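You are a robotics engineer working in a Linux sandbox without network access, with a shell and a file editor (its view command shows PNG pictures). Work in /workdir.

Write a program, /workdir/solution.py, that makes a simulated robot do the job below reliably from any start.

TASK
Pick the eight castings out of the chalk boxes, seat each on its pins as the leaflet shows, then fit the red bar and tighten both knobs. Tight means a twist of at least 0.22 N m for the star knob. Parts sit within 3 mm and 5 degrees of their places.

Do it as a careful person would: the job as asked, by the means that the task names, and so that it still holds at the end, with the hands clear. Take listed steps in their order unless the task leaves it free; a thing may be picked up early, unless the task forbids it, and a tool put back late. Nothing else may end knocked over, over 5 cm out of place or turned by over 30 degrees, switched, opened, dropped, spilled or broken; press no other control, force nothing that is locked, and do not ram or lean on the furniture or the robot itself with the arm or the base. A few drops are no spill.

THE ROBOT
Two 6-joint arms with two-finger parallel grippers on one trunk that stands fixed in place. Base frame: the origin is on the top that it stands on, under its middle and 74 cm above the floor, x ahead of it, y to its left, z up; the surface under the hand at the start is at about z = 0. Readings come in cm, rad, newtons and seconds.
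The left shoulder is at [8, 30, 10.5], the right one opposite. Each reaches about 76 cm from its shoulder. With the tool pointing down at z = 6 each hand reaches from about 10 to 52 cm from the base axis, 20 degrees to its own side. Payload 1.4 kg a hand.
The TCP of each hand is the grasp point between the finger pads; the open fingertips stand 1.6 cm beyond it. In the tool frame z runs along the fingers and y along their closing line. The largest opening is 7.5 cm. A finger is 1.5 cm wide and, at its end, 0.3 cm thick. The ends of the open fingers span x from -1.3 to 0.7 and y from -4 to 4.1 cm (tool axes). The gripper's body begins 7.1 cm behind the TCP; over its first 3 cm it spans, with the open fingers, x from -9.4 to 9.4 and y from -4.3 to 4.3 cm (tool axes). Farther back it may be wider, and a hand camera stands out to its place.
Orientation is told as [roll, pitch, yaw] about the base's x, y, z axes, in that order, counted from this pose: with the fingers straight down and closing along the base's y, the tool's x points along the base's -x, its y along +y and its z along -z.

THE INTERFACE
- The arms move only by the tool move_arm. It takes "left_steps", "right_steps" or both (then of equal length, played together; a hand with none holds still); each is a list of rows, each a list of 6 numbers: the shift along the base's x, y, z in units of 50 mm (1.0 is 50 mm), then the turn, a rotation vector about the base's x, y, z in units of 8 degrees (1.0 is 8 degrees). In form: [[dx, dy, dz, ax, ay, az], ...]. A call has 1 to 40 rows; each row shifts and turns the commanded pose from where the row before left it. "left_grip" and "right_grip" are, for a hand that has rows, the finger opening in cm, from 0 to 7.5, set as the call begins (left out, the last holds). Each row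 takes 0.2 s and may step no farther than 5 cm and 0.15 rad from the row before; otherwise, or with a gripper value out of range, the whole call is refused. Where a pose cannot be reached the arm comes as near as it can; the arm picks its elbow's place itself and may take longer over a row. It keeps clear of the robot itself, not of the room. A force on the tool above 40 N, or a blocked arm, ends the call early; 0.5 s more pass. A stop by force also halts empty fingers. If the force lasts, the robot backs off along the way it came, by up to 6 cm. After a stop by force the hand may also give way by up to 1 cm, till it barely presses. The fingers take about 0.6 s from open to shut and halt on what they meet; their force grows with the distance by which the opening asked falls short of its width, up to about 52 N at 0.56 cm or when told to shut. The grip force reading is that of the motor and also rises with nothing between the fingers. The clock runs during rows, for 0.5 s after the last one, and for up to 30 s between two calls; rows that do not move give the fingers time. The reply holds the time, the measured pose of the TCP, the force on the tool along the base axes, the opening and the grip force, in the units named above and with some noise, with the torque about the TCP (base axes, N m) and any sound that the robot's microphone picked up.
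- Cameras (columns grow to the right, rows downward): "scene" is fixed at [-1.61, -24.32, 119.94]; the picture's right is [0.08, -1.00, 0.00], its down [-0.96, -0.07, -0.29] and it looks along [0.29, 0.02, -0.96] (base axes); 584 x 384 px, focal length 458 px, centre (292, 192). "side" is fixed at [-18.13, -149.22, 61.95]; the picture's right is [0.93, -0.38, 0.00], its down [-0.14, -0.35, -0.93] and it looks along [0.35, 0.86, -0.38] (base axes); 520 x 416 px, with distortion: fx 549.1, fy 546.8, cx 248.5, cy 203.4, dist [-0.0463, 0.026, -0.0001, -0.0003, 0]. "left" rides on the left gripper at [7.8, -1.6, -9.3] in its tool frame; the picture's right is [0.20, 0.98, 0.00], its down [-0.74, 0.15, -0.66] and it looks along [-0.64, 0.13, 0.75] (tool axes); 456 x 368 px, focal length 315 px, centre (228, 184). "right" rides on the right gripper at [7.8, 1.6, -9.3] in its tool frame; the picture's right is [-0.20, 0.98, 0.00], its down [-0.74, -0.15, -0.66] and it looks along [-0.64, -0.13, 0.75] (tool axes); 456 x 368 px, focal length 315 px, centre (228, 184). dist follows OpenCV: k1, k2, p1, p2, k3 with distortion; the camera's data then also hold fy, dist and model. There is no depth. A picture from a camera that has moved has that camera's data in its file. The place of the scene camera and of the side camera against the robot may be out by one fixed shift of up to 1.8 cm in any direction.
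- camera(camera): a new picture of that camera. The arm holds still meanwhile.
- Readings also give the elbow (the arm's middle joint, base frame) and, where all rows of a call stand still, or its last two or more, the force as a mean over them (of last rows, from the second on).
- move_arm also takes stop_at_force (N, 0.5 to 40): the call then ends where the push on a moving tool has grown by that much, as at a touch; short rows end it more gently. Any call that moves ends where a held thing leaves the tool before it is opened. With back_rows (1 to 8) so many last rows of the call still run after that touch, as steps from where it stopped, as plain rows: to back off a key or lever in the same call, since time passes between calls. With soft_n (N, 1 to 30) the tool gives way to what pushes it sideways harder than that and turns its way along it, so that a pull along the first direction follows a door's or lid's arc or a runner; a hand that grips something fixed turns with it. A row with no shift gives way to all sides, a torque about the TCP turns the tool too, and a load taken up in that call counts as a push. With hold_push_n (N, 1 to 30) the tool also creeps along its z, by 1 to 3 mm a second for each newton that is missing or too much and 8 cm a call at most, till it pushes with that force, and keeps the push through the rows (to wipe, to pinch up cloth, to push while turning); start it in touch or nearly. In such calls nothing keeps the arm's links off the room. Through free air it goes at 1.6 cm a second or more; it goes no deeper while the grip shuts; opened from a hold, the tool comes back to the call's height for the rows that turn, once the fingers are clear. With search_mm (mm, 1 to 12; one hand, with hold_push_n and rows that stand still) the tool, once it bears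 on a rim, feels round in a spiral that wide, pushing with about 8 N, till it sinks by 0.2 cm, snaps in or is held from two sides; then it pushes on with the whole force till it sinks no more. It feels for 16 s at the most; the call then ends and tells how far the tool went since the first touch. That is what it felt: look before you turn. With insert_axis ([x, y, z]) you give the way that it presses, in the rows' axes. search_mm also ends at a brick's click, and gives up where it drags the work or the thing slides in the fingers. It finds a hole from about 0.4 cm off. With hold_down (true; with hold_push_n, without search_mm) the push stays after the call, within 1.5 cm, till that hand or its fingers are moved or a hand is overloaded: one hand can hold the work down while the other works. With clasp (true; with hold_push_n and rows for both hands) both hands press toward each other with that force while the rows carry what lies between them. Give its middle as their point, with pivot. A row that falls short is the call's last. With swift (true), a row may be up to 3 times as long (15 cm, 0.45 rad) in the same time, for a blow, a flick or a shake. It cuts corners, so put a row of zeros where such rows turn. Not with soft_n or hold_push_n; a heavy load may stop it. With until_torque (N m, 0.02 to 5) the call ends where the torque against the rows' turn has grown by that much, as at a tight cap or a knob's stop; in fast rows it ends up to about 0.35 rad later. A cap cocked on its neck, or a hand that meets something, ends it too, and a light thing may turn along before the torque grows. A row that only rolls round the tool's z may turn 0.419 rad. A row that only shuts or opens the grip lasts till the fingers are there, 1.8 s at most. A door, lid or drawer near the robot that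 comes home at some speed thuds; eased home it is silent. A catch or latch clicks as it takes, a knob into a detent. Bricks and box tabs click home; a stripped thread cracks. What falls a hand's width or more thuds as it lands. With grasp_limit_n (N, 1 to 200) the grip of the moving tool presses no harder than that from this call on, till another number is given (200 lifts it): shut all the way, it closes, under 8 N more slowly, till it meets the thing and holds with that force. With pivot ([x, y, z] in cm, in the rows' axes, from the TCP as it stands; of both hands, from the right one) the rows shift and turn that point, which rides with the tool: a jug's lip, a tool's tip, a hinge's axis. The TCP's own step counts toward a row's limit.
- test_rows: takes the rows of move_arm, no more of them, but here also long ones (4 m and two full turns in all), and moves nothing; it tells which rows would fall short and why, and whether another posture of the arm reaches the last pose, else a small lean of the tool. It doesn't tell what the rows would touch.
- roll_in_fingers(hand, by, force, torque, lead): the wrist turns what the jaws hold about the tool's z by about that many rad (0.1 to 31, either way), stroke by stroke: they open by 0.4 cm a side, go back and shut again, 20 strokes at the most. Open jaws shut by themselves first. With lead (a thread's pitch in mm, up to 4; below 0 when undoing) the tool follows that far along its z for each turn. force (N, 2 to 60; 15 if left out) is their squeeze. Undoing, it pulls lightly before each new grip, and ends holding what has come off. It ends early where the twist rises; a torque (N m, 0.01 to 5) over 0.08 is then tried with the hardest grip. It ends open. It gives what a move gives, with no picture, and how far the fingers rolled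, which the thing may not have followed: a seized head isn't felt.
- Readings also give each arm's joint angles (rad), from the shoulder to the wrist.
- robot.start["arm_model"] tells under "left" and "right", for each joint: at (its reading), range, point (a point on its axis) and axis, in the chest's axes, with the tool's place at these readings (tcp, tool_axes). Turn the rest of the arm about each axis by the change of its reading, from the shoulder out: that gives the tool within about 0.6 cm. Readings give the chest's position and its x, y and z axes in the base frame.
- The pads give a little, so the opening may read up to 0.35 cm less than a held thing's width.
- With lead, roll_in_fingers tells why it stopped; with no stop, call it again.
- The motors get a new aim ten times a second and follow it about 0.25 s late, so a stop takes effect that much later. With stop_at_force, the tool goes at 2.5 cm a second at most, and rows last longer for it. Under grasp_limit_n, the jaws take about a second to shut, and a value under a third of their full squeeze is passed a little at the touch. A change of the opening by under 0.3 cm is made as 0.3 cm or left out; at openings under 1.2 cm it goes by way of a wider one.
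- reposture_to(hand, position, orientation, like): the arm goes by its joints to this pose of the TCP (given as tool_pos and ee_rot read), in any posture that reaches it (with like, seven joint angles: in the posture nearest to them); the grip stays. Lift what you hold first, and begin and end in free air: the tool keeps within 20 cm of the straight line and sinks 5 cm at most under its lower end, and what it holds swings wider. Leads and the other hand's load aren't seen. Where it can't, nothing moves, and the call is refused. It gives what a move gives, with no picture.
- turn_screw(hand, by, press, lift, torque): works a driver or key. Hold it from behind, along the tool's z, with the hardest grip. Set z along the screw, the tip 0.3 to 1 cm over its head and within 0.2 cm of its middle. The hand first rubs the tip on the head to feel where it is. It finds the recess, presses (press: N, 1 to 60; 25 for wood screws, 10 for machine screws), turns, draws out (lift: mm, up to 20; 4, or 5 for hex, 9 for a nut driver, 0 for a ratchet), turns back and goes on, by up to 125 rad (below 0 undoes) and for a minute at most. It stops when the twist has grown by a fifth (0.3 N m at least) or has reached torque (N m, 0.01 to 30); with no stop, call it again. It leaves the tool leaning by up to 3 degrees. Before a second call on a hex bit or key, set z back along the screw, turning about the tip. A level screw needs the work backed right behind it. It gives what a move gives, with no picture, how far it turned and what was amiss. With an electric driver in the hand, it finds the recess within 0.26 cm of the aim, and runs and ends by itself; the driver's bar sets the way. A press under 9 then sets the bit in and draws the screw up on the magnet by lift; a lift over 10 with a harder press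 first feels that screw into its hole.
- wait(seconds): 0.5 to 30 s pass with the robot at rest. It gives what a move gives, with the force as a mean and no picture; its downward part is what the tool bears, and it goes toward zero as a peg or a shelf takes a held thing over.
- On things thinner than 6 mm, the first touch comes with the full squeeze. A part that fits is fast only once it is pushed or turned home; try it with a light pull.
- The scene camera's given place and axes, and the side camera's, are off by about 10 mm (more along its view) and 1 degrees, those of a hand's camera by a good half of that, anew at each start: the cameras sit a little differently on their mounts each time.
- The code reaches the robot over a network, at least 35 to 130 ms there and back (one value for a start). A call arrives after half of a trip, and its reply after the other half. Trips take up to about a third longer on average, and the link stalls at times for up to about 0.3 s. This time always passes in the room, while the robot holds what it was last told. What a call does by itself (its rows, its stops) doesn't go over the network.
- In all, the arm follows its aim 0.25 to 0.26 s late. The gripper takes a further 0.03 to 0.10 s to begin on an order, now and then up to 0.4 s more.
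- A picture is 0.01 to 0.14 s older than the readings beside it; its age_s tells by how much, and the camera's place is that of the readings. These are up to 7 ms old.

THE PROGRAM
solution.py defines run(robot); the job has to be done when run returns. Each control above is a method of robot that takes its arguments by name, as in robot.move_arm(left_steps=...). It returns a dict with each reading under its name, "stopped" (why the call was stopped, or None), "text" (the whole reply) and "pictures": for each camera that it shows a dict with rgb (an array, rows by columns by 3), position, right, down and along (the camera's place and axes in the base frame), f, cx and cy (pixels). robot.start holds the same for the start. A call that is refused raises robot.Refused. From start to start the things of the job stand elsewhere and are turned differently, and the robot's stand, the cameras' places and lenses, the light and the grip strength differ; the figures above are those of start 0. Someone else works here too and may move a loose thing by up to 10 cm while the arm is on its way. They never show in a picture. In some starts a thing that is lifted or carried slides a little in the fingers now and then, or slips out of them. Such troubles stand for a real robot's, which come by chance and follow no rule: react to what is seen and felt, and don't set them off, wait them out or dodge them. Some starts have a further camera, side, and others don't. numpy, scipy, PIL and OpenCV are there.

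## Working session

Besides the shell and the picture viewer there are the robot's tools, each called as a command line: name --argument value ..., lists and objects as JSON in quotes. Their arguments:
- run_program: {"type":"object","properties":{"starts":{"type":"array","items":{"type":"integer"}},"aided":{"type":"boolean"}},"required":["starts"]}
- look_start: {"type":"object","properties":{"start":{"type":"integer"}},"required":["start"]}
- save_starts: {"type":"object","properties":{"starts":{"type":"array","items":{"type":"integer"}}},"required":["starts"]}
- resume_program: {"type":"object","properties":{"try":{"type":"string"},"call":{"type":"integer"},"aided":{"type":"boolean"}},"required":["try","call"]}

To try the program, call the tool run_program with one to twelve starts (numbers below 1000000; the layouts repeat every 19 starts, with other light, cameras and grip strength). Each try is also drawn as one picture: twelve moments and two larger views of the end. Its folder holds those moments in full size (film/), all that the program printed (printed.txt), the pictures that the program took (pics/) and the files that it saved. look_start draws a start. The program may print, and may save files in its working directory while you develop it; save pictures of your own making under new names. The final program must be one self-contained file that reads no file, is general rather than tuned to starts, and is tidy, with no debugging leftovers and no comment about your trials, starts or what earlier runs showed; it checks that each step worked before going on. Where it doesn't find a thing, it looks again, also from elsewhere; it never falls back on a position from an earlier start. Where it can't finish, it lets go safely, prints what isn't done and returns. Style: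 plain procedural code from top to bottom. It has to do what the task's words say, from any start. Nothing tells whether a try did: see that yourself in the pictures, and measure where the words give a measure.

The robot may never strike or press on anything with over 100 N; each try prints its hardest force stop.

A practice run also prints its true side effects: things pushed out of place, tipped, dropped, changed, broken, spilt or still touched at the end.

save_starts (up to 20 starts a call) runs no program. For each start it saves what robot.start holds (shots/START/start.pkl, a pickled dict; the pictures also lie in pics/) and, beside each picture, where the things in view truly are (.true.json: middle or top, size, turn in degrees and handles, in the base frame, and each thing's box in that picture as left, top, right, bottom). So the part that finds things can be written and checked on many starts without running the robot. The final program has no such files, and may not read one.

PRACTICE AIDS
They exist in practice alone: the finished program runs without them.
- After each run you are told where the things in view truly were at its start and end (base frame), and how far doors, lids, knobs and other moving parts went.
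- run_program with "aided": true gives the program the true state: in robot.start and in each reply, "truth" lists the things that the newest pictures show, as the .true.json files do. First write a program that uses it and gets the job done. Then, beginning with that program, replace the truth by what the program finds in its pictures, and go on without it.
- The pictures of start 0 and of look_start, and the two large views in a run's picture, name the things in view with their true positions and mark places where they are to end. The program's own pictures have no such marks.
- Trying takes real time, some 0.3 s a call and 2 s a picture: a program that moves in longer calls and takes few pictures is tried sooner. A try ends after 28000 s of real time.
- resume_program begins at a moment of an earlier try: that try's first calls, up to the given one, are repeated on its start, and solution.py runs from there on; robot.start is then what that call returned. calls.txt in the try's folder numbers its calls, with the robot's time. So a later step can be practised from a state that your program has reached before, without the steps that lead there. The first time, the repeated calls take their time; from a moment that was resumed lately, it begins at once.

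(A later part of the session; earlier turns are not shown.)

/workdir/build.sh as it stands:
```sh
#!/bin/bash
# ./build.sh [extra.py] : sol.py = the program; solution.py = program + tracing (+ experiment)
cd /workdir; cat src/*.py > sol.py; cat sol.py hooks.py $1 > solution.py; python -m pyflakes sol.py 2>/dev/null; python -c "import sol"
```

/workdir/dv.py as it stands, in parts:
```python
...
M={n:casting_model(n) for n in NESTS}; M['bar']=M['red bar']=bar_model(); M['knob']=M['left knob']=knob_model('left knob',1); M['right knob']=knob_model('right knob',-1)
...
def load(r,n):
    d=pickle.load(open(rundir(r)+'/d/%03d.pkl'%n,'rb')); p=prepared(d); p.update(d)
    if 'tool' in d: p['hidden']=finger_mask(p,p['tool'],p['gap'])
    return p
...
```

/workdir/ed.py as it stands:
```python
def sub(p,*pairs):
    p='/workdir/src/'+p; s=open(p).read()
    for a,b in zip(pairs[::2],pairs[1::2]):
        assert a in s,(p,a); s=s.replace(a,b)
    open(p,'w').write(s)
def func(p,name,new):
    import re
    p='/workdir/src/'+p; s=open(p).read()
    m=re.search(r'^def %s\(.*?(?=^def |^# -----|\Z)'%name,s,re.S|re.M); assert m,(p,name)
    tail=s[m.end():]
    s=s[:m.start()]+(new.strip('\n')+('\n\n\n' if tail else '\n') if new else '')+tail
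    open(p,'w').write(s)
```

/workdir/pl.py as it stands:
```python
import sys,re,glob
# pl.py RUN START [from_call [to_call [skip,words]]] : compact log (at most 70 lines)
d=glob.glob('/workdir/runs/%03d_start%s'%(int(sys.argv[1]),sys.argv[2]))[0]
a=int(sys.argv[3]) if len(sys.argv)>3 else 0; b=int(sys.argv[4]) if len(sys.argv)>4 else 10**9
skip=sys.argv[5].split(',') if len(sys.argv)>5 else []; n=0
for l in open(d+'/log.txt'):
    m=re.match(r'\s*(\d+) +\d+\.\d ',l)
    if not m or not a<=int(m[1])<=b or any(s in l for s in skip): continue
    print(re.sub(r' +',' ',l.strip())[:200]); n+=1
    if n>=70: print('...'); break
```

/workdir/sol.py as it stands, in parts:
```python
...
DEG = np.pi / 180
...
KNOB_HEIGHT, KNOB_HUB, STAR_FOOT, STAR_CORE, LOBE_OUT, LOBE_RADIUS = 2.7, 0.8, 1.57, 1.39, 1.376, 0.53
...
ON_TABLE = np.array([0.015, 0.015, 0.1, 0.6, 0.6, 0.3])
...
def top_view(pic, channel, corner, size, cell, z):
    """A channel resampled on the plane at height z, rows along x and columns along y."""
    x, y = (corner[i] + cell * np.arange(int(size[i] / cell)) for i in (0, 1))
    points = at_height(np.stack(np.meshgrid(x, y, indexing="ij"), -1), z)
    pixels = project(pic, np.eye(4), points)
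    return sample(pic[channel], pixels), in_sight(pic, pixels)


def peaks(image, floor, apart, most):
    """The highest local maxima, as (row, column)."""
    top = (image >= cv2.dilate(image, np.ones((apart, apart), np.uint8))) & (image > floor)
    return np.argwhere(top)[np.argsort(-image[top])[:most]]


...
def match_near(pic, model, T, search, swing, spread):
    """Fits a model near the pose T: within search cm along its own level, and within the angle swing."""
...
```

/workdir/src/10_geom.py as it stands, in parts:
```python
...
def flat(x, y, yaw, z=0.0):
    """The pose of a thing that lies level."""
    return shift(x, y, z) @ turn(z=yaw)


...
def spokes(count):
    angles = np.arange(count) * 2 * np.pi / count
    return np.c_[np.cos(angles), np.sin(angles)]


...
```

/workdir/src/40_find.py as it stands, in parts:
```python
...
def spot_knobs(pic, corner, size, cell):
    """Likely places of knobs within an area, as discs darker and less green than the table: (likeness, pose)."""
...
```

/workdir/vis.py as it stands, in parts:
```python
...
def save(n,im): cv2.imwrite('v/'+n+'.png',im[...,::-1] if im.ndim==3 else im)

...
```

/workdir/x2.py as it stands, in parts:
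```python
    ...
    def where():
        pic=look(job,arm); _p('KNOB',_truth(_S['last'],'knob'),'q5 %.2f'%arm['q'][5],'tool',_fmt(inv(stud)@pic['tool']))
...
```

```bash
cd /workdir && python pl.py 18 233 305 360 "drive,fingers" | cut -c1-200 | head -70
```

```text
307 588.2 look #86 <27.30 20.13 9.13 yaw -90.7 tilt 8.2>
307 588.2 match red bar 0.99 seen 0.26 d [-0.01 0.06 0.03] [0.3 0. 0. ]
307 588.2 hold True [ 0. 0.06 -0.03] [-0. 0. -0.] TRUE [27.1, 20.0, 7.4] y-90 t1
307 588.2 jig n 582 0.94 [-0.55 0.16 -0.21] [0.22 0.01 0.01]
307 588.2 => <27.18 19.87 6.17 yaw -90.8 tilt 0.4>
307 588.2 lower left <27.18 19.87 6.17 yaw -90.8 tilt 0.4> 2.40
310 594.1 => True
310 594.1 => True
310 594.1 let_go left 3.37
312 597.6 check_off left red bar
314 598.6 look #87 <27.29 20.75 11.03 yaw -90.8 tilt 8.2>
314 598.6 jig n 584 0.96 [-0.6 0.19 0.32] [ 0.14 0.07 -0.02]
314 598.6 match red bar 0.96 seen 0.59 d [ 0.04 -0.33 -0.29] [-0.02 -0.04 0.11]
314 598.6 TRUE [27.0, 19.9, 5.0] y-90 t0
314 598.6 => True
314 598.6 CHECKPOINT install red bar
314 598.6 CHECKPOINT install left knob
314 598.6 find left knob
314 598.6 plan left knob <60.60 -32.20 0.00 yaw 0.0 tilt 0.0> None
317 608.0 look #88 <55.59 -32.17 8.45 yaw -2.5 tilt 20.0>
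317 608.0 recognise left knob [ 60.6 -32.2 1.5] 12
317 608.0 => False
319 610.6 look #89 <48.28 -31.62 14.95 yaw -2.2 tilt 20.1>
319 610.6 recognise left knob [ 60.6 -32.2 1.5] 17
319 610.6 => False
319 610.6 recover left knob <60.60 -32.20 0.00 yaw 0.0 tilt 0.0> 0.00
321 614.5 look #90 <54.27 -25.53 10.57 yaw -47.1 tilt 30.1>
323 617.0 look #91 <54.04 -28.07 12.07 yaw -32.4 tilt 20.4>
325 620.8 look #92 <53.62 -35.63 12.05 yaw 27.6 tilt 19.8>
327 623.4 look #93 <53.73 -38.49 10.31 yaw 42.6 tilt 29.8>
327 623.4 locate left knob [ 60.6 -32.2 2.5]
327 623.4 pics 90 found False [ 62.02 -35.43 0.55] 53 TRUE [38.0, -19.4, 1.4] y-25 t0
327 623.4 => <63.01 -35.92 -0.27 yaw -74.0 tilt 53.4>
327 623.4 => False
331 647.8 scene #94
331 647.8 survey {'right knob': '<37.60 -17.00 0.00 yaw 0.0 tilt 0.0>', 'left knob': '<13.20 40.60 0.00 yaw 0.0 tilt 0.0>'} leaflet [[47.34 6.87] [50.84 48.62]]
331 647.8 plan left knob <13.20 40.60 0.00 yaw 0.0 tilt 0.0> {side=left grip=3 spot=None turn=0.26 spare=2.00} lean 0 cost 0.1
333 653.9 look #95 <12.69 40.20 9.89 yaw 0.3 tilt 10.1>
333 653.9 recognise left knob [13.2 40.6 1.5] 12
333 653.9 => False
337 672.3 look #96 <10.96 18.61 18.05 yaw 84.6 tilt 31.5>
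337 672.3 recognise left knob [13.2 40.6 1.5] 17
337 672.3 match left knob 0.49 seen 0.61 d [ 0.04 -0.01 -28.21] [ 0.37 -1.1 0.1 ]
337 672.3 => False
337 672.3 recover left knob <13.20 40.60 0.00 yaw 0.0 tilt 0.0> 0.00
337 672.3 => False
339 680.2 scene #97
339 680.2 survey {'right knob': '<37.60 -17.00 0.00 yaw 0.0 tilt 0.0>'} leaflet [[47.34 6.87] [50.84 48.62]]
342 688.9 scene #98
342 688.9 survey {'right knob': '<37.80 -17.20 0.00 yaw 0.0 tilt 0.0>'} leaflet [[47.34 6.87] [50.84 48.62]]
344 692.6 look #99 <2.75 -62.33 17.05 yaw -95.6 tilt 9.7>
344 692.6 recognise left knob [ 2. -72. 1.5] 17
344 692.6 => False
346 695.2 look #100 <16.69 -62.73 16.86 yaw -71.9 tilt 9.9>
346 695.2 recognise left knob [ 20. -72. 1.5] 17
346 695.2 => False
348 697.9 look #101 <30.51 -62.09 14.73 yaw -52.8 tilt 19.7>
348 697.9 recognise left knob [ 38. -72. 1.5] 17
348 697.9 => False
350 700.6 look #102 <44.92 -62.65 12.64 yaw -40.3 tilt 30.1>
350 700.6 recognise left knob [ 56. -72. 1.5] 17
350 700.6 => False
352 705.5 look #103 <7.97 -46.16 17.35 yaw -129.1 tilt 10.4>
352 705.5 recognise left knob [ 2. -54. 1.5] 17
352 705.5 => False
354 709.4 look #104 <17.41 -44.68 17.02 yaw -75.0 tilt 10.0>
354 709.4 recognise left knob [ 20. -54. 1.5] 17
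354 709.4 => False
356 712.5 look #105 <29.98 -48.26 16.92 yaw -37.0 tilt 10.1>
356 712.5 recognise left knob [ 38. -54. 1.5] 17
```

```bash
cd /workdir && python pl.py 18 233 495 720 "drive,fingers,match red,jig n" | cut -c1-180 | head -70; python pl.py 18 233 640 720 "drive,fingers,match red,jig n" | cut -c1-180 | head -70
```

```text
495 1092.7 look #123 <27.12 35.92 11.39 yaw -19.1 tilt 0.9>
495 1092.7 match left knob 0.90 seen 1.00 d [ 0.06 0.05 -16.4 ] [-0.12 0.08 0.13]
495 1092.7 TRUE [12.5, 40.2, 1.4] y-178 t0 [27.0, 35.8, 6.0] y103 t0
495 1092.7 => True
495 1092.7 CHECKPOINT install right knob
495 1092.7 find right knob
497 1099.4 reposture_to
500 1104.3 scene #124
500 1104.3 survey {'right knob': '<60.60 -32.20 0.00 yaw 0.0 tilt 0.0>'} leaflet [[47.34 6.87] [50.84 48.62]]
500 1104.3 plan right knob <60.60 -32.20 0.00 yaw 0.0 tilt 0.0> None
504 1116.3 look #125 <56.21 -31.93 8.80 yaw -1.8 tilt 21.4>
504 1116.3 recognise right knob [ 60.6 -32.2 1.5] 12
504 1116.3 => False
506 1119.0 look #126 <48.39 -31.64 15.10 yaw -1.8 tilt 20.5>
506 1119.0 recognise right knob [ 60.6 -32.2 1.5] 17
506 1119.0 match right knob 0.42 seen 1.00 d [-0.03 0.02 34.98] [ 0.56 -0.83 -0.14]
506 1119.0 => False
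506 1119.0 recover right knob <60.60 -32.20 0.00 yaw 0.0 tilt 0.0> 0.00
508 1122.9 look #127 <54.33 -25.52 10.55 yaw -46.9 tilt 30.7>
510 1125.7 look #128 <54.00 -28.30 12.01 yaw -32.0 tilt 20.7>
512 1129.4 look #129 <53.65 -35.89 11.86 yaw 27.5 tilt 20.1>
514 1132.0 look #130 <53.58 -38.49 10.06 yaw 42.4 tilt 29.7>
514 1132.0 locate right knob [ 60.6 -32.2 2.5]
514 1132.0 pics 127 found False [ 62.01 -35.44 0.6 ] 52 TRUE [12.5, 40.2, 1.4] y-178 t0 [27.0, 35.8, 6.0] y103 t0
514 1132.0 => <62.99 -35.92 -0.24 yaw -13.4 tilt 52.6>
514 1132.0 => False
517 1153.5 scene #131
517 1153.5 survey {'right knob': '<13.20 40.40 0.00 yaw 0.0 tilt 0.0>'} leaflet [[47.34 6.87] [50.84 48.62]]
517 1153.5 plan right knob <13.20 40.40 0.00 yaw 0.0 tilt 0.0> {side=left grip=3 spot=None turn=5.50 spare=2.00} lean 0 cost 0.1
519 1159.5 look #132 <12.62 40.44 9.79 yaw -0.7 tilt 10.2>
519 1159.5 recognise right knob [13.2 40.4 1.5] 12
519 1159.5 => False
523 1177.9 look #133 <10.74 18.11 16.77 yaw 84.2 tilt 30.3>
523 1177.9 recognise right knob [13.2 40.4 1.5] 17
523 1177.9 match right knob 0.31 seen 1.00 d [-0.12 0.08 -1.9 ] [ 0.96 -0.31 -0.19]
523 1177.9 match right knob 0.40 seen 1.00 d [ 0.04 0.13 -4.54] [-0.43 -0.58 -0.03]
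523 1177.9 => False
523 1177.9 recover right knob <13.20 40.40 0.00 yaw 0.0 tilt 0.0> 0.00
523 1177.9 => False
525 1185.7 scene #134
525 1185.7 survey {} leaflet [[47.34 6.87] [50.84 48.62]]
528 1194.3 scene #135
528 1194.3 survey {} leaflet [[47.34 6.87] [50.84 48.62]]
530 1198.1 look #136 <2.98 -62.19 16.99 yaw -94.9 tilt 10.4>
530 1198.1 recognise right knob [ 2. -72. 1.5] 17
530 1198.1 => False
532 1200.8 look #137 <16.84 -63.08 17.01 yaw -71.7 tilt 10.7>
532 1200.8 recognise right knob [ 20. -72. 1.5] 17
532 1200.8 => False
534 1203.4 look #138 <30.46 -62.15 14.47 yaw -52.7 tilt 19.5>
534 1203.4 recognise right knob [ 38. -72. 1.5] 17
534 1203.4 => False
536 1206.1 look #139 <44.91 -62.81 12.56 yaw -40.3 tilt 30.1>
536 1206.1 recognise right knob [ 56. -72. 1.5] 17
536 1206.1 => False
538 1211.0 look #140 <8.16 -46.16 17.16 yaw -128.7 tilt 10.8>
538 1211.0 recognise right knob [ 2. -54. 1.5] 17
538 1211.0 => False
540 1214.8 look #141 <17.28 -44.76 17.02 yaw -74.6 tilt 10.5>
540 1214.8 recognise right knob [ 20. -54. 1.5] 17
540 1214.8 => False
542 1217.9 look #142 <30.28 -48.49 16.87 yaw -37.0 tilt 10.4>
542 1217.9 recognise right knob [ 38. -54. 1.5] 17
542 1217.9 => False
544 1220.8 look #143 <44.88 -48.76 14.97 yaw -25.7 tilt 20.0>
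544 1220.8 recognise right knob [ 56. -54. 1.5] 17
544 1220.8 match right knob 0.28 seen 0.91 d [-0.09 0.03 29.28] [ 0.52 1.19 -0.16]
544 1220.8 => False
548 1238.8 look #144 <8.01 -17.33 15.60 yaw -108.8 tilt 29.6>
548 1238.8 recognise right knob [ 2. -36. 1.5] 17
641 1498.4 look #182 <30.60 -62.22 14.75 yaw -52.6 tilt 19.9>
641 1498.4 recognise right knob [ 38. -72. 1.5] 17
641 1498.4 => False
643 1501.1 look #183 <45.19 -62.99 12.76 yaw -40.2 tilt 30.8>
643 1501.1 recognise right knob [ 56. -72. 1.5] 17
643 1501.1 => False
645 1506.0 look #184 <8.04 -46.13 16.82 yaw -129.1 tilt 10.4>
645 1506.0 recognise right knob [ 2. -54. 1.5] 17
645 1506.0 => False
647 1509.8 look #185 <17.24 -44.66 16.82 yaw -75.0 tilt 9.9>
647 1509.8 recognise right knob [ 20. -54. 1.5] 17
647 1509.8 => False
649 1512.9 look #186 <29.87 -48.39 17.07 yaw -36.9 tilt 10.2>
649 1512.9 recognise right knob [ 38. -54. 1.5] 17
649 1512.9 => False
651 1515.8 look #187 <44.71 -49.00 14.89 yaw -25.8 tilt 20.1>
651 1515.8 recognise right knob [ 56. -54. 1.5] 17
651 1515.8 match right knob 0.21 seen 0.65 d [ 0.02 0.01 23.49] [ 0.74 1.13 -0.04]
651 1515.8 => False
655 1533.8 look #188 <8.19 -17.40 15.57 yaw -108.7 tilt 29.5>
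655 1533.8 recognise right knob [ 2. -36. 1.5] 17
655 1533.8 => False
657 1536.7 look #189 <16.47 -19.20 14.11 yaw -78.0 tilt 29.9>
657 1536.7 recognise right knob [ 20. -36. 1.5] 17
657 1536.7 => False
660 1547.3 look #190 <28.27 -34.43 17.01 yaw -11.8 tilt 10.1>
660 1547.3 recognise right knob [ 38. -36. 1.5] 17
660 1547.3 => False
662 1550.2 look #191 <43.73 -34.63 14.92 yaw -7.4 tilt 19.9>
662 1550.2 recognise right knob [ 56. -36. 1.5] 17
662 1550.2 => False
666 1564.6 look #192 <11.13 -9.99 15.06 yaw -139.9 tilt 19.5>
666 1564.6 recognise right knob [ 2. -18. 1.5] 17
666 1564.6 match right knob 0.33 seen 0.65 d [ -0.01 0.03 -21.45] [-1.34 -0.35 -0.07]
666 1564.6 => False
668 1568.3 look #193 <16.52 -6.23 14.99 yaw -73.9 tilt 19.7>
668 1568.3 recognise right knob [ 20. -18. 1.5] 17
668 1568.3 => False
671 1578.2 look #194 <28.67 -21.28 16.91 yaw 19.5 tilt 10.2>
671 1578.2 recognise right knob [ 38. -18. 1.5] 17
671 1578.2 => False
673 1581.1 look #195 <44.01 -21.04 14.72 yaw 13.9 tilt 20.0>
673 1581.1 recognise right knob [ 56. -18. 1.5] 17
673 1581.1 match right knob 0.48 seen 1.00 d [ 0.1 0.15 -2.75] [ 1.49 -0.11 -0.38]
673 1581.1 => False
677 1596.0 look #196 <11.79 8.07 15.13 yaw -142.4 tilt 19.5>
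677 1596.0 recognise right knob [2. 0. 1.5] 17
677 1596.0 => False
679 1600.3 look #197 <16.02 8.70 16.82 yaw -65.1 tilt 9.9>
679 1600.3 recognise right knob [20. 0. 1.5] 17
679 1600.3 => False
681 1603.3 look #198 <30.86 6.70 16.87 yaw -42.9 tilt 9.6>
681 1603.3 recognise right knob [38. 0. 1.5] 17
681 1603.3 => False
683 1606.2 look #199 <45.39 6.34 14.96 yaw -30.3 tilt 19.4>
683 1606.2 recognise right knob [56. 0. 1.5] 17
683 1606.2 match right knob 0.49 seen 1.00 d [-0.13 -0.04 -6.9 ] [-0.48 -0.77 0.07]
683 1606.2 => False
687 1622.5 look #200 <11.19 9.86 14.68 yaw 139.9 tilt 20.4>
687 1622.5 recognise right knob [ 2. 18. 1.5] 17
687 1622.5 match right knob 0.56 seen 0.76 d [ 0.01 0.04 19.62] [ 0.14 -0.57 0.02]
687 1622.5 => False
690 1632.8 look #201 <44.10 20.82 14.98 yaw -13.8 tilt 19.6>
690 1632.8 recognise right knob [56. 18. 1.5] 17
690 1632.8 => False
693 1644.9 look #202 <9.09 13.90 17.52 yaw 108.8 tilt 30.6>
693 1644.9 recognise right knob [ 2. 36. 1.5] 17
693 1644.9 match right knob 0.62 seen 1.00 d [ 0.02 0.27 19.01] [-0.23 0.8 -0.06]
693 1644.9 match right knob 0.47 seen 0.77 d [-0. 0.01 -2.73] [0.89 0.34 0.01]
693 1644.9 match right knob 0.88 seen 1.00 d [ 0.16 -0.02 1. ] [-0.68 -0.08 0.03]
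```

```bash
cd /workdir && cat dv.py; python dv.py 18_233 95 96 132 202; cat src/40_find.py | sed -n 1,216p
```

```text
from sol import *
import pickle,glob,sys,os
from vis import save,grid
np.set_printoptions(precision=2,suppress=True,linewidth=200)
M={n:casting_model(n) for n in NESTS}; M['bar']=M['red bar']=bar_model(); M['knob']=M['left knob']=knob_model('left knob',1); M['right knob']=knob_model('right knob',-1)
def rundir(r): return glob.glob('/workdir/runs/%03d_start%s'%(int(str(r).split('_')[0]),str(r).split('_')[1] if '_' in str(r) else '*'))[0]
def load(r,n):
    d=pickle.load(open(rundir(r)+'/d/%03d.pkl'%n,'rb')); p=prepared(d); p.update(d)
    if 'tool' in d: p['hidden']=finger_mask(p,p['tool'],p['gap'])
    return p
def fits(r):
    out=[]
    try:
        with open(rundir(r)+'/d/fits.pkl','rb') as f:
            while True: out.append(pickle.load(f))
    except (EOFError,FileNotFoundError): return out
def draw(p,z=2,fl=()):
    im=cv2.resize(p['rgb'],None,fx=z,fy=z,interpolation=cv2.INTER_CUBIC)
    cv2.drawContours(im,cv2.findContours((cv2.resize(p['hidden'],None,fx=z,fy=z)>.5).astype(np.uint8),cv2.RETR_LIST,cv2.CHAIN_APPROX_NONE)[0],-1,(80,80,255),1)
    for m,T,c in fl:
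        for u in project(p,T,edges_of(m,p,T)[:,0]): cv2.circle(im,(int(u[0]*z*4),int(u[1]*z*4)),3,c,-1,cv2.LINE_AA,2)
    cv2.putText(im,str(p.get('n','')),(5,20),0,.7,(255,255,0),2); return im
if __name__=='__main__':
    r=sys.argv[1]; F=fits(r); ims=[]; ns=[int(a) for a in sys.argv[2:]]; z=float(os.environ.get('Z',1.5 if len(ns)<=4 else 1.1))
    for n in ns:
        p=load(r,n); f=[x for x in F if x[0]==n]; f=sorted(f,key=lambda x:-x[4])[:1] if len(f)>3 else f[-1:]
        ims.append(draw(p,z,[(M[x[1]],p['pose']@x[3],(0,255,0)) for x in f]))
    H=max(i.shape[0] for i in ims);W=max(i.shape[1] for i in ims)
    save('a',grid([np.pad(i,((0,H-i.shape[0]),(0,W-i.shape[1]),(0,0))) for i in ims],min(len(ims),2 if len(ns)<=4 else 3)))


# ---------------------------------------------------------------- finding things in a picture

def yellow_lines(pic):
    """The pixels along the middle of thin yellow lines."""
    rgb = np.log(pic["colour"] + 30)
    yellow = cv2.GaussianBlur((rgb[..., 0] + rgb[..., 1]) / 2 - rgb[..., 2], (0, 0), 1.3)
    gy, gx = np.gradient(yellow)
    gxy, gxx = np.gradient(gx)
    gyy = np.gradient(gy, axis=0)
    curve = (gxx + gyy) / 2 - np.hypot((gxx - gyy) / 2, gxy)
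    angle = 0.5 * np.arctan2(2 * gxy, gxx - gyy) + np.pi / 2
    nx, ny = np.cos(angle), np.sin(angle)
    step = -(gx * nx + gy * ny) / np.minimum(curve, -1e-6)
    around = cv2.blur(pic["shade"], (9, 9))
    line = (curve < -0.014) & (abs(step) < 0.6) & (pic["shade"] > around) & (pic["red"] < 0.25) & (pic["hidden"] == 0)
    rows, columns = np.nonzero(line)
    return np.c_[columns + 0.5 + (step * nx)[line], rows + 0.5 + (step * ny)[line]]


def off_outline(outlines, xy):
    cells = (xy + np.add(PLATE_HALF, 2)) / JIG_CELL
    return map_coordinates(outlines, np.moveaxis(cells, -1, 0), order=1, mode="nearest")


def fit_jig(pic, outlines, prior, spread):
    """The jig's pose that lays its outlines on the picture's yellow lines, and how many points agree."""
    pixels = yellow_lines(pic)
    xy, depth = on_plane(pic, inv(prior) @ pic["pose"], pixels, 0.0)
    near = (abs(xy) < np.add(PLATE_HALF, 0.8)).all(1)
    pixels, xy, scale = pixels[near], xy[near], pic["f"] / depth[near]
    if len(pixels) < 60:
        return dict(count=0, match=0.0)
    shifts = grid_of((0.8, 0.2), (0.8, 0.2))
    score = np.exp(-(off_outline(outlines, xy[::1 + len(xy) // 400] - shifts[:, None]) / 0.25) ** 2).mean(1)

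    def errors(v):
        camera = inv(prior @ twist(v * spread)) @ pic["pose"]
        return off_outline(outlines, on_plane(pic, camera, pixels, 0.0)[0]) * scale

    v = np.r_[0, 0, 0, shifts[score.argmax()], 0] / spread
    for soft in (6, 3, 1.5, 0.7):
        v, covariance = solve(errors, v, 3, soft)
    agree = abs(errors(v)) < 0.8
    return dict(pose=prior @ twist(v * spread), covariance=covariance * np.outer(spread, spread),
                count=agree.sum(), match=agree.mean())


def search_jig(pic, outlines, guesses):
    """Like fit_jig, from the best few of many guessed poses, each of which may be off sideways by 9 cm."""
    pixels, cell, margin, found = yellow_lines(pic), 5 * JIG_CELL, 36, []
    closeness = np.exp(-(outlines[::5, ::5] / 0.3) ** 2).astype(np.float32)
    for guess in guesses:
        xy = on_plane(pic, inv(guess) @ pic["pose"], pixels, 0.0)[0]
        cells = np.rint((xy + np.add(PLATE_HALF, 2)) / cell).astype(int) + margin
        counts = np.zeros(np.add(closeness.shape, 2 * margin), np.float32)
        np.add.at(counts, tuple(cells[((cells >= 0) & (cells < counts.shape)).all(1)].T), 1)
        _, score, _, (column, row) = cv2.minMaxLoc(cv2.matchTemplate(counts, closeness, cv2.TM_CCORR))
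        found.append((score, guess @ shift((row - margin) * cell, (column - margin) * cell)))
    spread = np.array([0.06] * 3 + [3.0, 3.0, 1.5])
    fits = [fit_jig(pic, outlines, pose, spread) for _, pose in sorted(found, key=lambda entry: -entry[0])[:8]]
    return max(fits, key=lambda fit: fit["count"] * fit["match"])


def top_view(pic, channel, corner, size, cell, z):
    """A channel resampled on the plane at height z, rows along x and columns along y."""
    x, y = (corner[i] + cell * np.arange(int(size[i] / cell)) for i in (0, 1))
    points = at_height(np.stack(np.meshgrid(x, y, indexing="ij"), -1), z)
    pixels = project(pic, np.eye(4), points)
    return sample(pic[channel], pixels), in_sight(pic, pixels)


def peaks(image, floor, apart, most):
    """The highest local maxima, as (row, column)."""
    top = (image >= cv2.dilate(image, np.ones((apart, apart), np.uint8))) & (image > floor)
    return np.argwhere(top)[np.argsort(-image[top])[:most]]


def ring_response(view, visible, radius, bore, cell):
    """How much each place of a top view looks like a bright boss with a dark bore."""
    reach = int((radius + 0.45) / cell)
    r = np.hypot(*np.mgrid[-reach:reach + 1, -reach:reach + 1]) * cell
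    zones = [r < bore, (r > bore + 0.08) & (r < radius - 0.05), (r > radius + 0.08) & (r < radius + 0.45)]
    hole, face, rim = (cv2.filter2D(view, -1, (zone / zone.sum()).astype(np.float32)) for zone in zones)
    quarters = []
    for way in spokes(4):
        zone = zones[1] & (np.tensordot(way, np.mgrid[-reach:reach + 1, -reach:reach + 1], 1) * cell > 0.6 * r)
        quarters.append(cv2.filter2D(view, -1, (zone / zone.sum()).astype(np.float32)))
    return np.where(visible, np.minimum(np.min(quarters, 0) - hole, 2 * (face - rim) + 0.1), 0).astype(np.float32)


def casting_template(model, blur):
    """Points on and around a casting, with the shade expected there."""
    xy = grid_of((7.0, 0.2), (5.0, 0.2))
    outside = outline_distance(model, xy)
    r = norm(xy[:, None] - model["bosses"][:, :2], axis=2)

    def smooth(values, width):
        return cv2.GaussianBlur(values.reshape(71, -1).astype(np.float32), (0, 0), width / 0.2).ravel()

    def within(radii):
        return np.clip((radii - r).max(1) / 0.2 + 0.5, 0, 1)

    value = np.where(outside < -0.1, 0.15, -0.6 * smooth(outside < 0, 0.8))
    value += within(model["bosses"][:, 2] - 0.05) * (0.5 - value)
    value += within(model["bosses"][:, 3]) * (-0.7 - value)
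    z = np.select([within(model["bosses"][:, 2] + 0.3) > 0, outside < 0], [CASTING_HEIGHT, WEB_HEIGHT], 0.7)
    return at_height(xy, z)[outside < 0.6], smooth(value, blur)[outside < 0.6]


def likeness(pic, template, poses):
    """The correlation of the picture with a template at each pose, less for what is out of sight."""
    points, value = template
    pixels = project(pic, np.eye(4), apply_each(poses, points))
    weight = in_sight(pic, pixels).astype(np.float32)
    count = weight.sum(1, keepdims=True) + 1e-6
    seen = sample(pic["shade"], pixels)
    seen = (seen - (seen * weight).sum(1, keepdims=True) / count) * weight
    value = (value - (value * weight).sum(1, keepdims=True) / count) * weight
    spread = ((seen ** 2).sum(1) + 0.05 ** 2 * count[:, 0]) * ((value ** 2).sum(1) + 1e-6)
    return (seen * value).sum(1) / np.sqrt(spread) * np.sqrt(weight.mean(1))


def spot_castings(pic, models, corner, size, cell):
    """Likely places of these castings on the table within an area: (likeness, name, pose), best first."""
    view, visible = top_view(pic, "shade", corner, size, cell, CASTING_HEIGHT)
    rings = {(r, bore): ring_response(view, visible, r, bore, cell)
             for r, bore in {tuple(b[2:]) for model in models for b in model["bosses"]}}
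    loose = {key: cv2.dilate(image, np.ones((3, 3), np.uint8)) for key, image in rings.items()}
    angles = np.arange(180) * 2 * DEG
    turns = np.array([turn(z=angle)[:2, :2] for angle in angles])
    blur = max(0.08, 0.6 * pic["pose"][2, 3] / pic["f"])
    found = []
    for model in models:
        bosses, template, tried = model["bosses"], casting_template(model, blur), []
        for anchor in bosses[:2]:
            spots = corner + cell * peaks(rings[tuple(anchor[2:])], 0.03, int(1.2 / cell) | 1, 60)
            places = spots[:, None, None] + np.einsum("aij,bj->abi", turns, bosses[:, :2] - anchor[:2])
            for spot, place in zip(spots, places):
                cells = (place - corner)[..., ::-1] / cell + 0.5
                fit = np.mean([np.tanh(sample(loose[tuple(b[2:])], cells[None, :, i])[0] / 0.2)
                               for i, b in enumerate(bosses)], 0)
                tried += [(fit[a], flat(*spot, angles[a]) @ shift(*-anchor[:2]))
                          for a, _ in peaks(fit[:, None], 0.1, 9, 3)]
        poses = np.array([T for _, T in sorted(tried, key=lambda entry: -entry[0])[:60]]).reshape(-1, 4, 4)
        if not len(poses):
            continue
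        for T in poses[np.argsort(-likeness(pic, template, poses))[:6]]:
            for step in (0.2, 0.1, 0.1):
                options = T @ np.array([flat(x * step, y * step, a * step / 4) for x, y, a in grid_of(*[(1, 1)] * 3)])
                scores = likeness(pic, template, options)
                T = options[scores.argmax()]
            found.append((scores.max(), model["name"], T))
    return sorted(found, key=lambda entry: -entry[0])


def spot_rectangle(pic, channel, half, z):
    """The place on the table of a rectangle that stands out in this channel: (likeness, pose)."""
    view, visible = top_view(pic, channel, *TABLE, 0.5, z)
    view = np.where(visible, np.clip((view - np.median(view[visible])) / 0.3, 0, 1), 0.3).astype(np.float32)
    reach = np.ceil(np.hypot(*half) + 3)
    xy = grid_of((reach, 0.5), (reach, 0.5))
    best = (0.0, np.eye(4))
    for angle in np.arange(-90, 90, 2) * DEG:
        outside = (abs(xy @ turn(z=angle)[:2, :2]) - half).max(1).reshape(int(4 * reach + 1), -1)
        inner, rim = outside < 0, (outside > 0.5) & (outside < 3)
        response = cv2.filter2D(view, -1, (inner / inner.sum() - rim / rim.sum()).astype(np.float32))
        if response.max() > best[0]:
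            cell = np.unravel_index(response.argmax(), response.shape)
            best = (response.max(), flat(*(TABLE[0] + 0.5 * np.array(cell)), angle))
    return best


def spot_knobs(pic, corner, size, cell):
    """Likely places of knobs within an area, as discs darker and less green than the table: (likeness, pose)."""
    pic = dict(pic, knob=pic["shade"] - 3 * pic["mauve"])
    view, visible = top_view(pic, "knob", corner, size, cell, KNOB_HEIGHT - 0.5)
    if not visible.any():
        return []
    view -= np.median(view[visible])
    reach, found = int(3.6 / cell), []
    offsets = np.mgrid[-reach:reach + 1, -reach:reach + 1] * cell
    r = np.hypot(*offsets)
    inner, outer = [], []
    for way in spokes(6):
        sector = np.tensordot(way, offsets, 1) >= 0.8 * r
        for means, zone in ((inner, sector & (r < 1.5)), (outer, sector & (r > 2.6) & (r < 3.6))):
            means.append(cv2.filter2D(view, -1, (zone / zone.sum()).astype(np.float32)))
    around = np.median(outer, 0)
    contrast = np.minimum(around - np.max(inner, 0), 0.4) - (np.sort(abs(outer - around), 0)[3] + abs(around)) / 2
    visible[[0, 1, 2, -3, -2, -1]] = visible[:, [0, 1, 2, -3, -2, -1]] = False
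    contrast = np.where(visible, cv2.blur(contrast, (3, 3)), 0).astype(np.float32)
    for spot in map(tuple, peaks(contrast, 0.1, int(4 / cell) | 1, 16)):
        dark = view < 0.4 * around[spot] + 0.6 * np.mean(inner, 0)[spot]
        labels = cv2.connectedComponents(dark.astype(np.uint8))[1]
        if (labels == labels[spot]).sum() * cell ** 2 < 25:
            found.append((3 * contrast[spot], flat(*(corner + cell * np.array(spot)), 0.0)))
    return found


def spot_leaflet(pic, jig):
    """The ends of the foot of the leaflet's stand: the near edge of the white area beyond the jig."""
    corner, cell = jig[:2, 3] + [8, -50], 0.25
    view, visible = top_view(pic, "shade", corner, (36, 100), cell, 0.0)
    table = np.median(top_view(pic, "shade", corner - [25, 0], (25, 100), 1.0, 0.0)[0])
    white = cv2.morphologyEx((visible & (view > table + 0.25)).astype(np.uint8), cv2.MORPH_CLOSE, np.ones((5, 5)))
    count, labels, stats, _ = cv2.connectedComponentsWithStats(white)
    if count < 2 or stats[1:, cv2.CC_STAT_AREA].max() * cell ** 2 < 100:
        return None
    area = labels == 1 + stats[1:, cv2.CC_STAT_AREA].argmax()
    columns = np.flatnonzero(area.any(0))
    front = corner + cell * np.c_[area.argmax(0)[columns], columns]
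    lines = [(slope, x) for slope in np.arange(-0.5, 0.5, 0.01) for x in front[::8] @ [1, -slope]]
    on_line = max((abs(front @ [1, -slope] - x) < 0.5 for slope, x in lines), key=np.sum)
    return front[on_line][[0, -1]]
```

View /workdir/v/a.png

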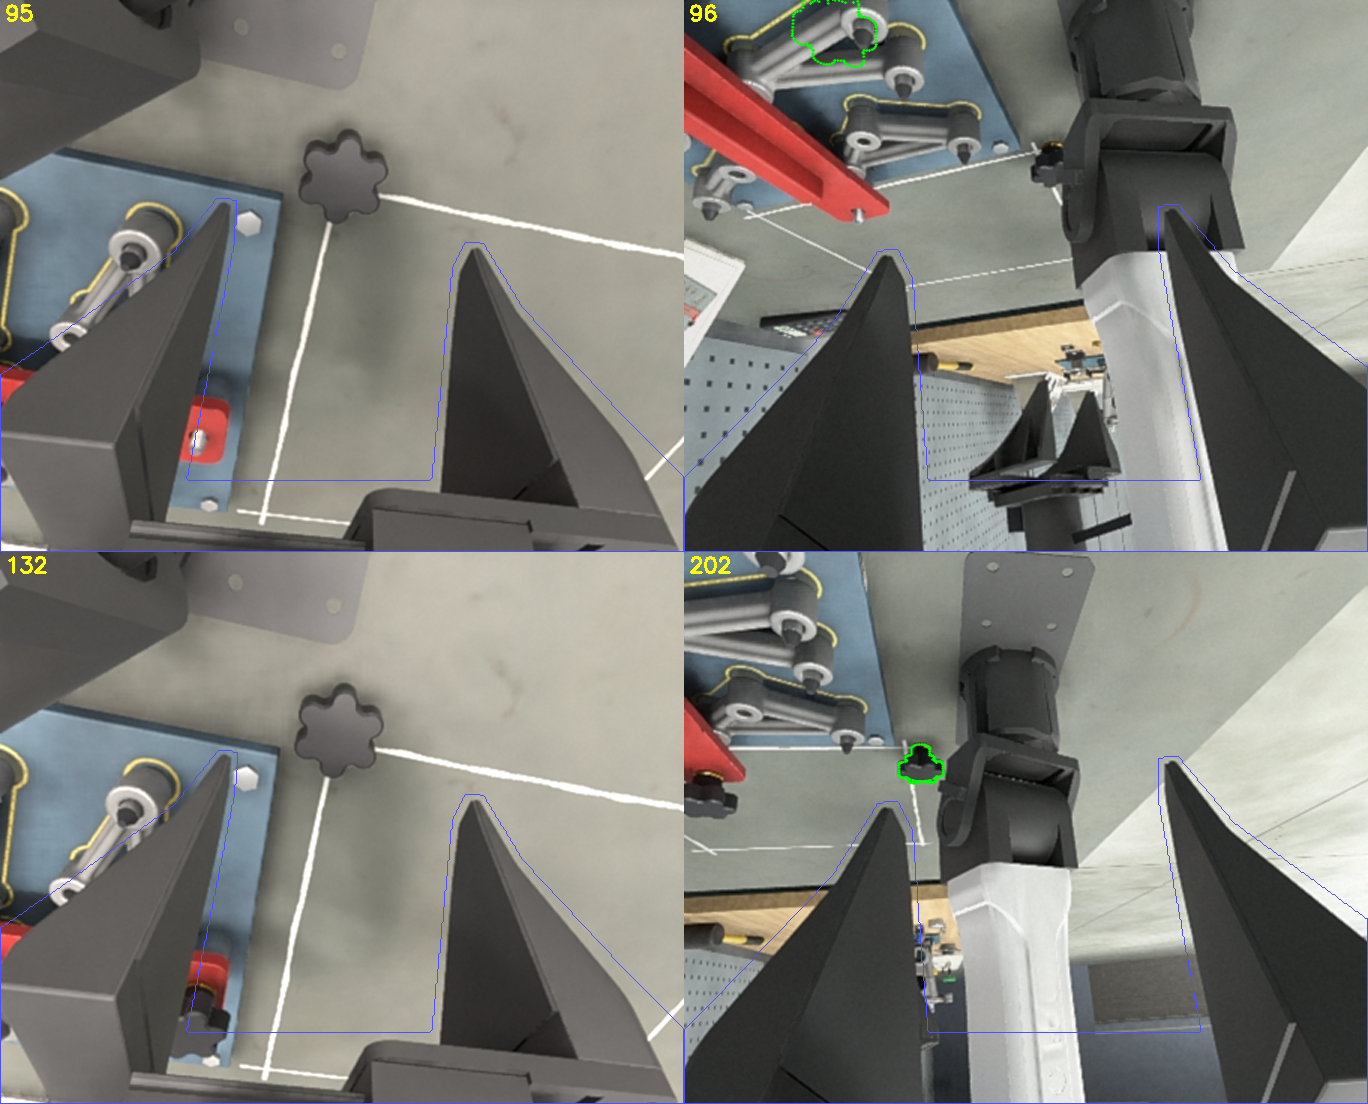

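```bash
cd /workdir && cat > t_sk.py <<'EOF'
from dv import *
p=load('18_233',95); mid=np.array([13.2,40.6]); half=12; cell=half/100; corner=mid-half
pic=dict(p,knob=p['shade']-3*p['mauve'])
view,visible=top_view(pic,'knob',corner,(2*half,2*half),cell,KNOB_HEIGHT-.5)
print('median',np.median(view[visible]),visible.mean())
view-=np.median(view[visible])
reach=int(3.6/cell); offsets=np.mgrid[-reach:reach+1,-reach:reach+1]*cell; r=np.hypot(*offsets); inner,outer=[],[]
for way in spokes(6):
    sector=np.tensordot(way,offsets,1)>=.8*r
    for means,zone in ((inner,sector&(r<1.5)),(outer,sector&(r>2.6)&(r<3.6))): means.append(cv2.filter2D(view,-1,(zone/zone.sum()).astype(np.float32)))
around=np.median(outer,0)
contrast=np.minimum(around-np.max(inner,0),.4)-(np.sort(abs(outer-around),0)[3]+abs(around))/2
c=cv2.blur(contrast,(3,3)); 
for s in map(tuple,peaks(np.where(visible,c,0).astype(np.float32),-1,int(4/cell)|1,5)):
    dark=view<.4*around[s]+.6*np.mean(inner,0)[s]; labels=cv2.connectedComponents(dark.astype(np.uint8))[1]
    print(corner+cell*np.array(s),c[s],np.array(inner)[:,s[0],s[1]],np.array(outer)[:,s[0],s[1]],(labels==labels[s]).sum()*cell**2)
save('a',np.hstack([np.clip(128+view*100,0,255),np.clip(128+c*300,0,255),visible*255]).astype(np.uint8).repeat(2,0).repeat(2,1)[...,None].repeat(3,2))
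EOF
python t_sk.py; cat src/60_see.py
```

```text
median 5.1740704 0.640775
[12.12 40.48] 0.24892081 [-0.41 -0.36 -0.36 -0.32 -0.37 -0.38] [-0.2  -0.04  0.11  0.11  0.03 -0.22] 150.5952
[20.88 43.48] 0.08434015 [-0.11 -0.11 -0.11 -0.14 -0.1  -0.09] [ 0.01  0.01  0.04 -0.08 -0.01  0.04] 243.4896
[11.76 28.6 ] 0.024733968 [-0.54 -0.55 -0.57 -0.57 -0.57 -0.55] [-0.   -0.13 -0.44 -0.49 -0.44 -0.13] 62.2512
[17.52 33.28] 0.0025334086 [-0.47 -0.48 -0.48 -0.37 -0.22 -0.21] [-0.46 -0.18 -0.13 -0.05 -0.04 -0.09] 137.0304
[18.72 47.32] -0.3921513 [-0.13 -0.74 -0.75 -0.44  0.07  0.06] [-0.19 -0.71 -0.18 -0.21 -0.02 -0.06] 400.8096


# ---------------------------------------------------------------- looking and learning

def jig_of(belief):
    return flat(*belief[JIG_AT])


def loose_of(belief):
    return flat(*belief[LOOSE_AT])


def aim_camera(job, pic):
    """Gives a hand camera's picture the pose that the belief puts it at."""
    arm = job["arms"][pic["side"]]
    pic["tool"] = pose_at(job["belief"], arm["side"], pic["q"])
    pic["pose"] = pic["tool"] @ arm["mount"]
    return pic


def look(job, arm):
    side = arm["side"]
    pic = prepared(job["robot"].camera(camera=side)["pictures"][side])
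    arm["q"] = inverse(side, pic["given"] @ inv(arm["given_mount"]))
    pic = aim_camera(job, dict(pic, side=side, q=arm["q"], gap=arm["gap"]))
    pic["hidden"] = finger_mask(pic, pic["tool"], arm["gap"])
    return pic


def learn(job, pic, place, fit):
    """Updates the belief from one sighting of a thing whose pose is place(belief).

    Returns the thing's pose as the arm should take it from where it is now.
    """
    side, mount = pic["side"], job["arms"][pic["side"]]["mount"]
    seen = inv(pic["pose"]) @ fit["pose"]

    def miss(belief):
        return untwist(inv(pose_at(belief, side, pic["q"]) @ mount @ seen) @ place(belief))

    blur = 4 * fit["covariance"]
    noise = blur + np.diag(VIEW_NOISE ** 2)
    belief, doubt = job["belief"], job["doubt"]
    for _ in range(2):
        r, jacobian = linearised(miss, belief)
        r = r + jacobian @ (job["belief"] - belief)
        scatter = jacobian @ doubt @ jacobian.T + noise
        surprise = max(1.0, r @ inv(scatter) @ r / 20)
        gain = doubt @ jacobian.T @ inv(scatter + (surprise ** 2 - 1) * noise)
        belief = job["belief"] - gain @ r
    job["belief"], job["doubt"] = belief, doubt - gain @ jacobian @ doubt
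    return aim_camera(job, pic)["pose"] @ seen @ twist(blur @ inv(noise) @ miss(belief))


def see_jig(job, pic):
    """The jig's pose as this picture shows it, or as believed where too little of it shows."""
    jig = jig_of(job["belief"])
    fit = fit_jig(pic, job["outlines"], jig, np.array([0.02] * 3 + [0.6] * 3))
    if fit["count"] >= 150 and fit["match"] >= 0.45:
        jig = learn(job, pic, jig_of, fit)
    return jig


def hide(pic, T, points):
    """Leaves what a thing with these outermost points covers out of later fits."""
    corners = np.clip(project(pic, T, points), -2000, 2000).astype(np.int32)
    cv2.fillConvexPoly(pic["hidden"], cv2.convexHull(corners), 1.0)


def view_poses(target, yaws, leans, distances):
    """Tool poses whose camera has the target in the free part of its picture, with their costs."""
    options = [(yaw, lean, distance) for yaw in yaws for lean in leans for distance in distances]
    poses = [shift(*target) @ turn(z=yaw) @ turn(y=-lean) @ DOWN @ shift(*-(CAMERA_AT + distance * VIEW_RAY))
             for yaw, lean, distance in options]
    return np.array(poses), np.array([distance + 20 * abs(lean) for _, lean, distance in options])


def view_from(job, side, target, yaw, distances, yaw_cost):
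    """The best free pose from which this hand sees the target, turned about as wished: (cost, pose)."""
    yaws = yaw + np.arange(-12, 12) * 15 * DEG
    poses, costs = view_poses(target, yaws, np.arange(-10, 31, 10) * DEG, distances)
    costs = costs + yaw_cost * np.repeat(abs(yaws - yaw), len(poses) // len(yaws))
    free = (leeway(job, side, poses) > 0.02) & (clearance(job["wide map"], poses, hand_points(OPEN)) > 2.0)
    costs = np.where(free & (poses[:, 2, 3] > 6.0), costs, np.inf)
    return costs.min(), poses[costs.argmin()]


def fit_mount(arm, pics):
    """Finds where the camera sits on the hand, from the open fingers in its pictures."""
    fits = []
    for pic in pics:
        pic, edges = dict(pic, pose=arm["given_mount"], hidden=0 * pic["hidden"]), finger_edges(pic["gap"])
        rough = best_shift(pic, "shade", edges, np.eye(4), grid_of(*[(1.6, 0.16)] * 3), 2.5)[0]
        fits.append(fit_edges(pic, "shade", edges, np.eye(4), np.array([0.01] * 3 + [0.6] * 3), rough))
    fits = sorted(fits, key=lambda fit: -fit["match"])[:(len(fits) + 1) // 2]
    arm["mount"] = inv(twist(np.median([untwist(fit["pose"]) for fit in fits], 0))) @ arm["given_mount"]


def calibrate(job, arm, views):
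    """Looks at the jig from several sides, to learn where it is and how the arm errs. False if it isn't seen."""
    side, pics, seen = arm["side"], [], False
    jig = jig_of(job["belief"])
    toward = np.arctan2(jig[1, 3] - BASE[side][1], jig[0, 3] - BASE[side][0])
    open_hand(job, arm)
    for x, y, yaw in views:
        cost, pose = view_from(job, side, apply(jig, (x, y, 0)), toward + yaw * DEG, (26, 30, 36), 20.0)
        if np.isfinite(cost) and travel(job, arm, pose):
            pics.append(look(job, arm))
    if pics:
        fit_mount(arm, pics)
    errors = [shift(z=z) @ turn(*np.multiply(angles, DEG)) @ turn(z=half)
              for *angles, z in grid_of((9, 3), (9, 3), (7, 3.5), (2, 2)) for half in (0.0, np.pi)]
    for pic in pics:
        pic["hidden"] = finger_mask(aim_camera(job, pic), pic["tool"], pic["gap"])
        jig = jig_of(job["belief"])
        fit = search_jig(pic, job["outlines"], jig @ np.array(errors))
        if fit["count"] >= 200 and fit["match"] >= 0.45:
            job["belief"][JIG_AT][2] += np.pi * (jig[:3, 0] @ fit["pose"][:3, 0] < 0)
            learn(job, pic, jig_of, fit)
            seen = True
    return seen


def scene_picture(job):
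    """A picture of the scene camera, with the robot masked out."""
    pic = prepared(job["robot"].camera(camera="scene")["pictures"]["scene"])
    pic["pose"] = job["scene fix"] @ pic["given"]
    limbs = [((0, 0, 0), (0, 0, 4), 6.0)]
    for side, arm in job["arms"].items():
        foot, tool = np.array([*BASE[side], 0.0]), tool_of(job, arm)
        elbow = apply(shift(*foot) @ turn(z=arm["q"][0]) @ shift(SHOULDER_OUT, 0, SHOULDER_Z) @ turn(y=arm["q"][1]),
                      (0, 0, UPPER_ARM))
        wrist, body = apply(tool, [(-TCP_OUT, 0, -HAND - WRIST), (0, 0, -7)])
        limbs += [(foot, foot + [0, 0, SHOULDER_Z], 6.5), (foot + [0, 0, SHOULDER_Z], elbow, 5.5),
                  (elbow, wrist, 7.0), (wrist, body, 9.5)]
    for start, end, radius in limbs:
        points = np.linspace(start, end, 30)
        for pixel, depth in zip(project(pic, np.eye(4), points), apply(inv(pic["pose"]), points)[:, 2]):
            cv2.circle(pic["hidden"], tuple(np.clip(pixel, -5000, 5000).astype(int).tolist()),
                       int(radius * pic["f"] / max(depth, 20)), 1.0, -1)
    return pic


def note_bare_table(job, pic):
    """Notes which cells of the map show nothing but the table, or chalk on it."""
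    view, visible = top_view(pic, "shade", MAP[0], np.multiply(MAP[1], MAP_CELL), MAP_CELL, 0.5)
    even = cv2.morphologyEx(view, cv2.MORPH_OPEN, np.ones((5, 5), np.uint8))
    level = np.clip((even - np.median(even[visible])) * 100 + 128, 0, 255).astype(np.uint8)
    odd = abs(level.astype(int) - cv2.medianBlur(level, 61)) > 16
    odd |= top_view(pic, "red", MAP[0], np.multiply(MAP[1], MAP_CELL), MAP_CELL, 0.5)[0] > 0.3
    job["bare"][visible] = cv2.dilate(odd.astype(np.uint8), np.ones((9, 9), np.uint8))[visible] == 0
```

View /workdir/v/a.png

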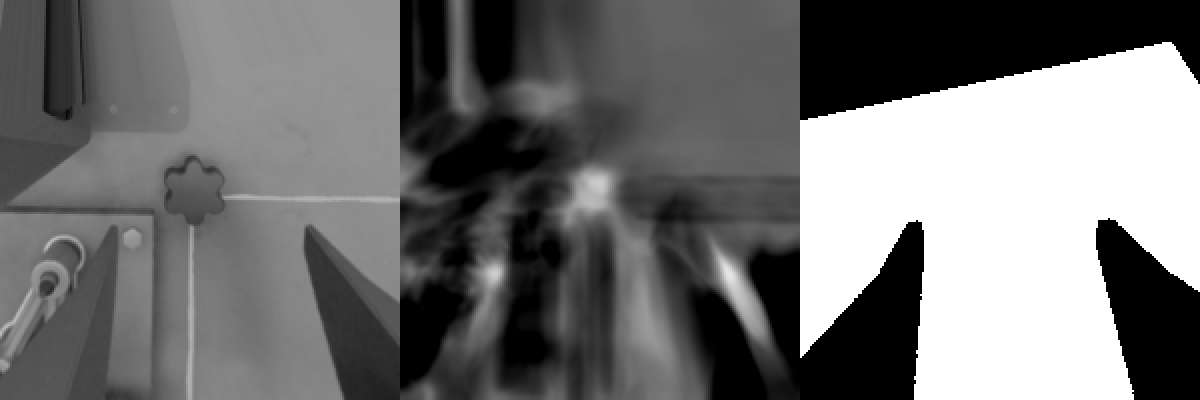

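```bash
cd /workdir && python - <<'EOF'
from ed import *
sub('src/40_find.py','''        if (labels == labels[spot]).sum() * cell ** 2 < 25:
            found.append((3 * contrast[spot], flat(*(corner + cell * np.array(spot)), 0.0)))
''','''        alone = (labels == labels[spot]).sum() * cell ** 2 < 25
        found.append(((3.0 if alone else 0.8) * contrast[spot], flat(*(corner + cell * np.array(spot)), 0.0)))
''')
EOF
./build.sh x4.py; cat > t_kr.py <<'EOF'
import os; os.environ['OMP_NUM_THREADS']=os.environ['OPENBLAS_NUM_THREADS']='1'
from dv import *
import re,time
m=M['knob']; tot=0; T0=time.time()
for d in sorted(glob.glob('runs/01[58]_start*')):
    r=str(int(d[5:8]))+'_'+d.split('start')[1]; n=None; L=open(d+'/log.txt',errors='ignore').read().split('\n')
    for i,l in enumerate(L):
        a=re.search(r'look #(\d+)',l)
        if a: n=int(a[1])
        a=re.search(r'recognise \w+ knob \[ *([-\d.]+) +([-\d.]+) +[-\d.]+ *\] (\d+)',l)
        if not a: continue
        res=next(x for x in L[i+1:] if '=>' in x).split()[-1]
        p=load(r,n); half=int(a[3]); mid=np.array([float(a[1]),float(a[2])]); t=time.time()
        spots=spot_knobs(p,mid-half,(2*half,2*half),half/100)
        fits=[(s,match_near(p,m,T,.8,30*DEG,ON_TABLE)) for s,T in spots]
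        o=['%.2f/%.2f(s%.2f %.0f,%.0f,%.1f)'%(f['match'],f['seen'],s,*f['pose'][:3,3]) for s,f in sorted(fits,key=lambda e:-e[1]['match']) if f['match']>.6 and f['seen']>.55]
        if len(o)!=(res=='True'): print(r,n,res,len(spots),'%.1fs'%(time.time()-t),*o,flush=True)
        tot+=1
print(tot,time.time()-T0)
EOF
timeout 550 python t_kr.py | cut -c1-200 | head -70
```

```text
0 0.03998541831970215Traceback (most recent call last):
  File "<stdin>", line 2, in <module>
  File "/workdir/ed.py", line 2, in sub
    p='/workdir/src/'+p; s=open(p).read()
                           ~~~~^^^
FileNotFoundError: [Errno 2] No such file or directory: '/workdir/src/src/40_find.py'
```

```bash
cd /workdir && cat ed.py; python - <<'EOF'
from ed import *
sub('40_find.py','''        if (labels == labels[spot]).sum() * cell ** 2 < 25:
            found.append((3 * contrast[spot], flat(*(corner + cell * np.array(spot)), 0.0)))
''','''        alone = (labels == labels[spot]).sum() * cell ** 2 < 25
        found.append(((3.0 if alone else 0.8) * contrast[spot], flat(*(corner + cell * np.array(spot)), 0.0)))
''')
EOF
./build.sh x4.py; grep -a "recognise left knob" runs/018_start233/log.txt | head -3; sed -i 's/recognise \\w+ knob \\\[/recognise \\w+ knob +\\[/; s/\\\] (\\d+)/\\] +(\\d+)/' t_kr.py; grep -n "recognise" t_kr.py
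```

```text
def sub(p,*pairs):
    p='/workdir/src/'+p; s=open(p).read()
    for a,b in zip(pairs[::2],pairs[1::2]):
        assert a in s,(p,a); s=s.replace(a,b)
    open(p,'w').write(s)
def func(p,name,new):
    import re
    p='/workdir/src/'+p; s=open(p).read()
    m=re.search(r'^def %s\(.*?(?=^def |^# -----|\Z)'%name,s,re.S|re.M); assert m,(p,name)
    tail=s[m.end():]
    s=s[:m.start()]+(new.strip('\n')+('\n\n\n' if tail else '\n') if new else '')+tail
    open(p,'w').write(s)
10:        a=re.search(r'recognise \w+ knob +\[ *([-\d.]+) +([-\d.]+) +[-\d.]+ *\] +(\d+)',l)
```

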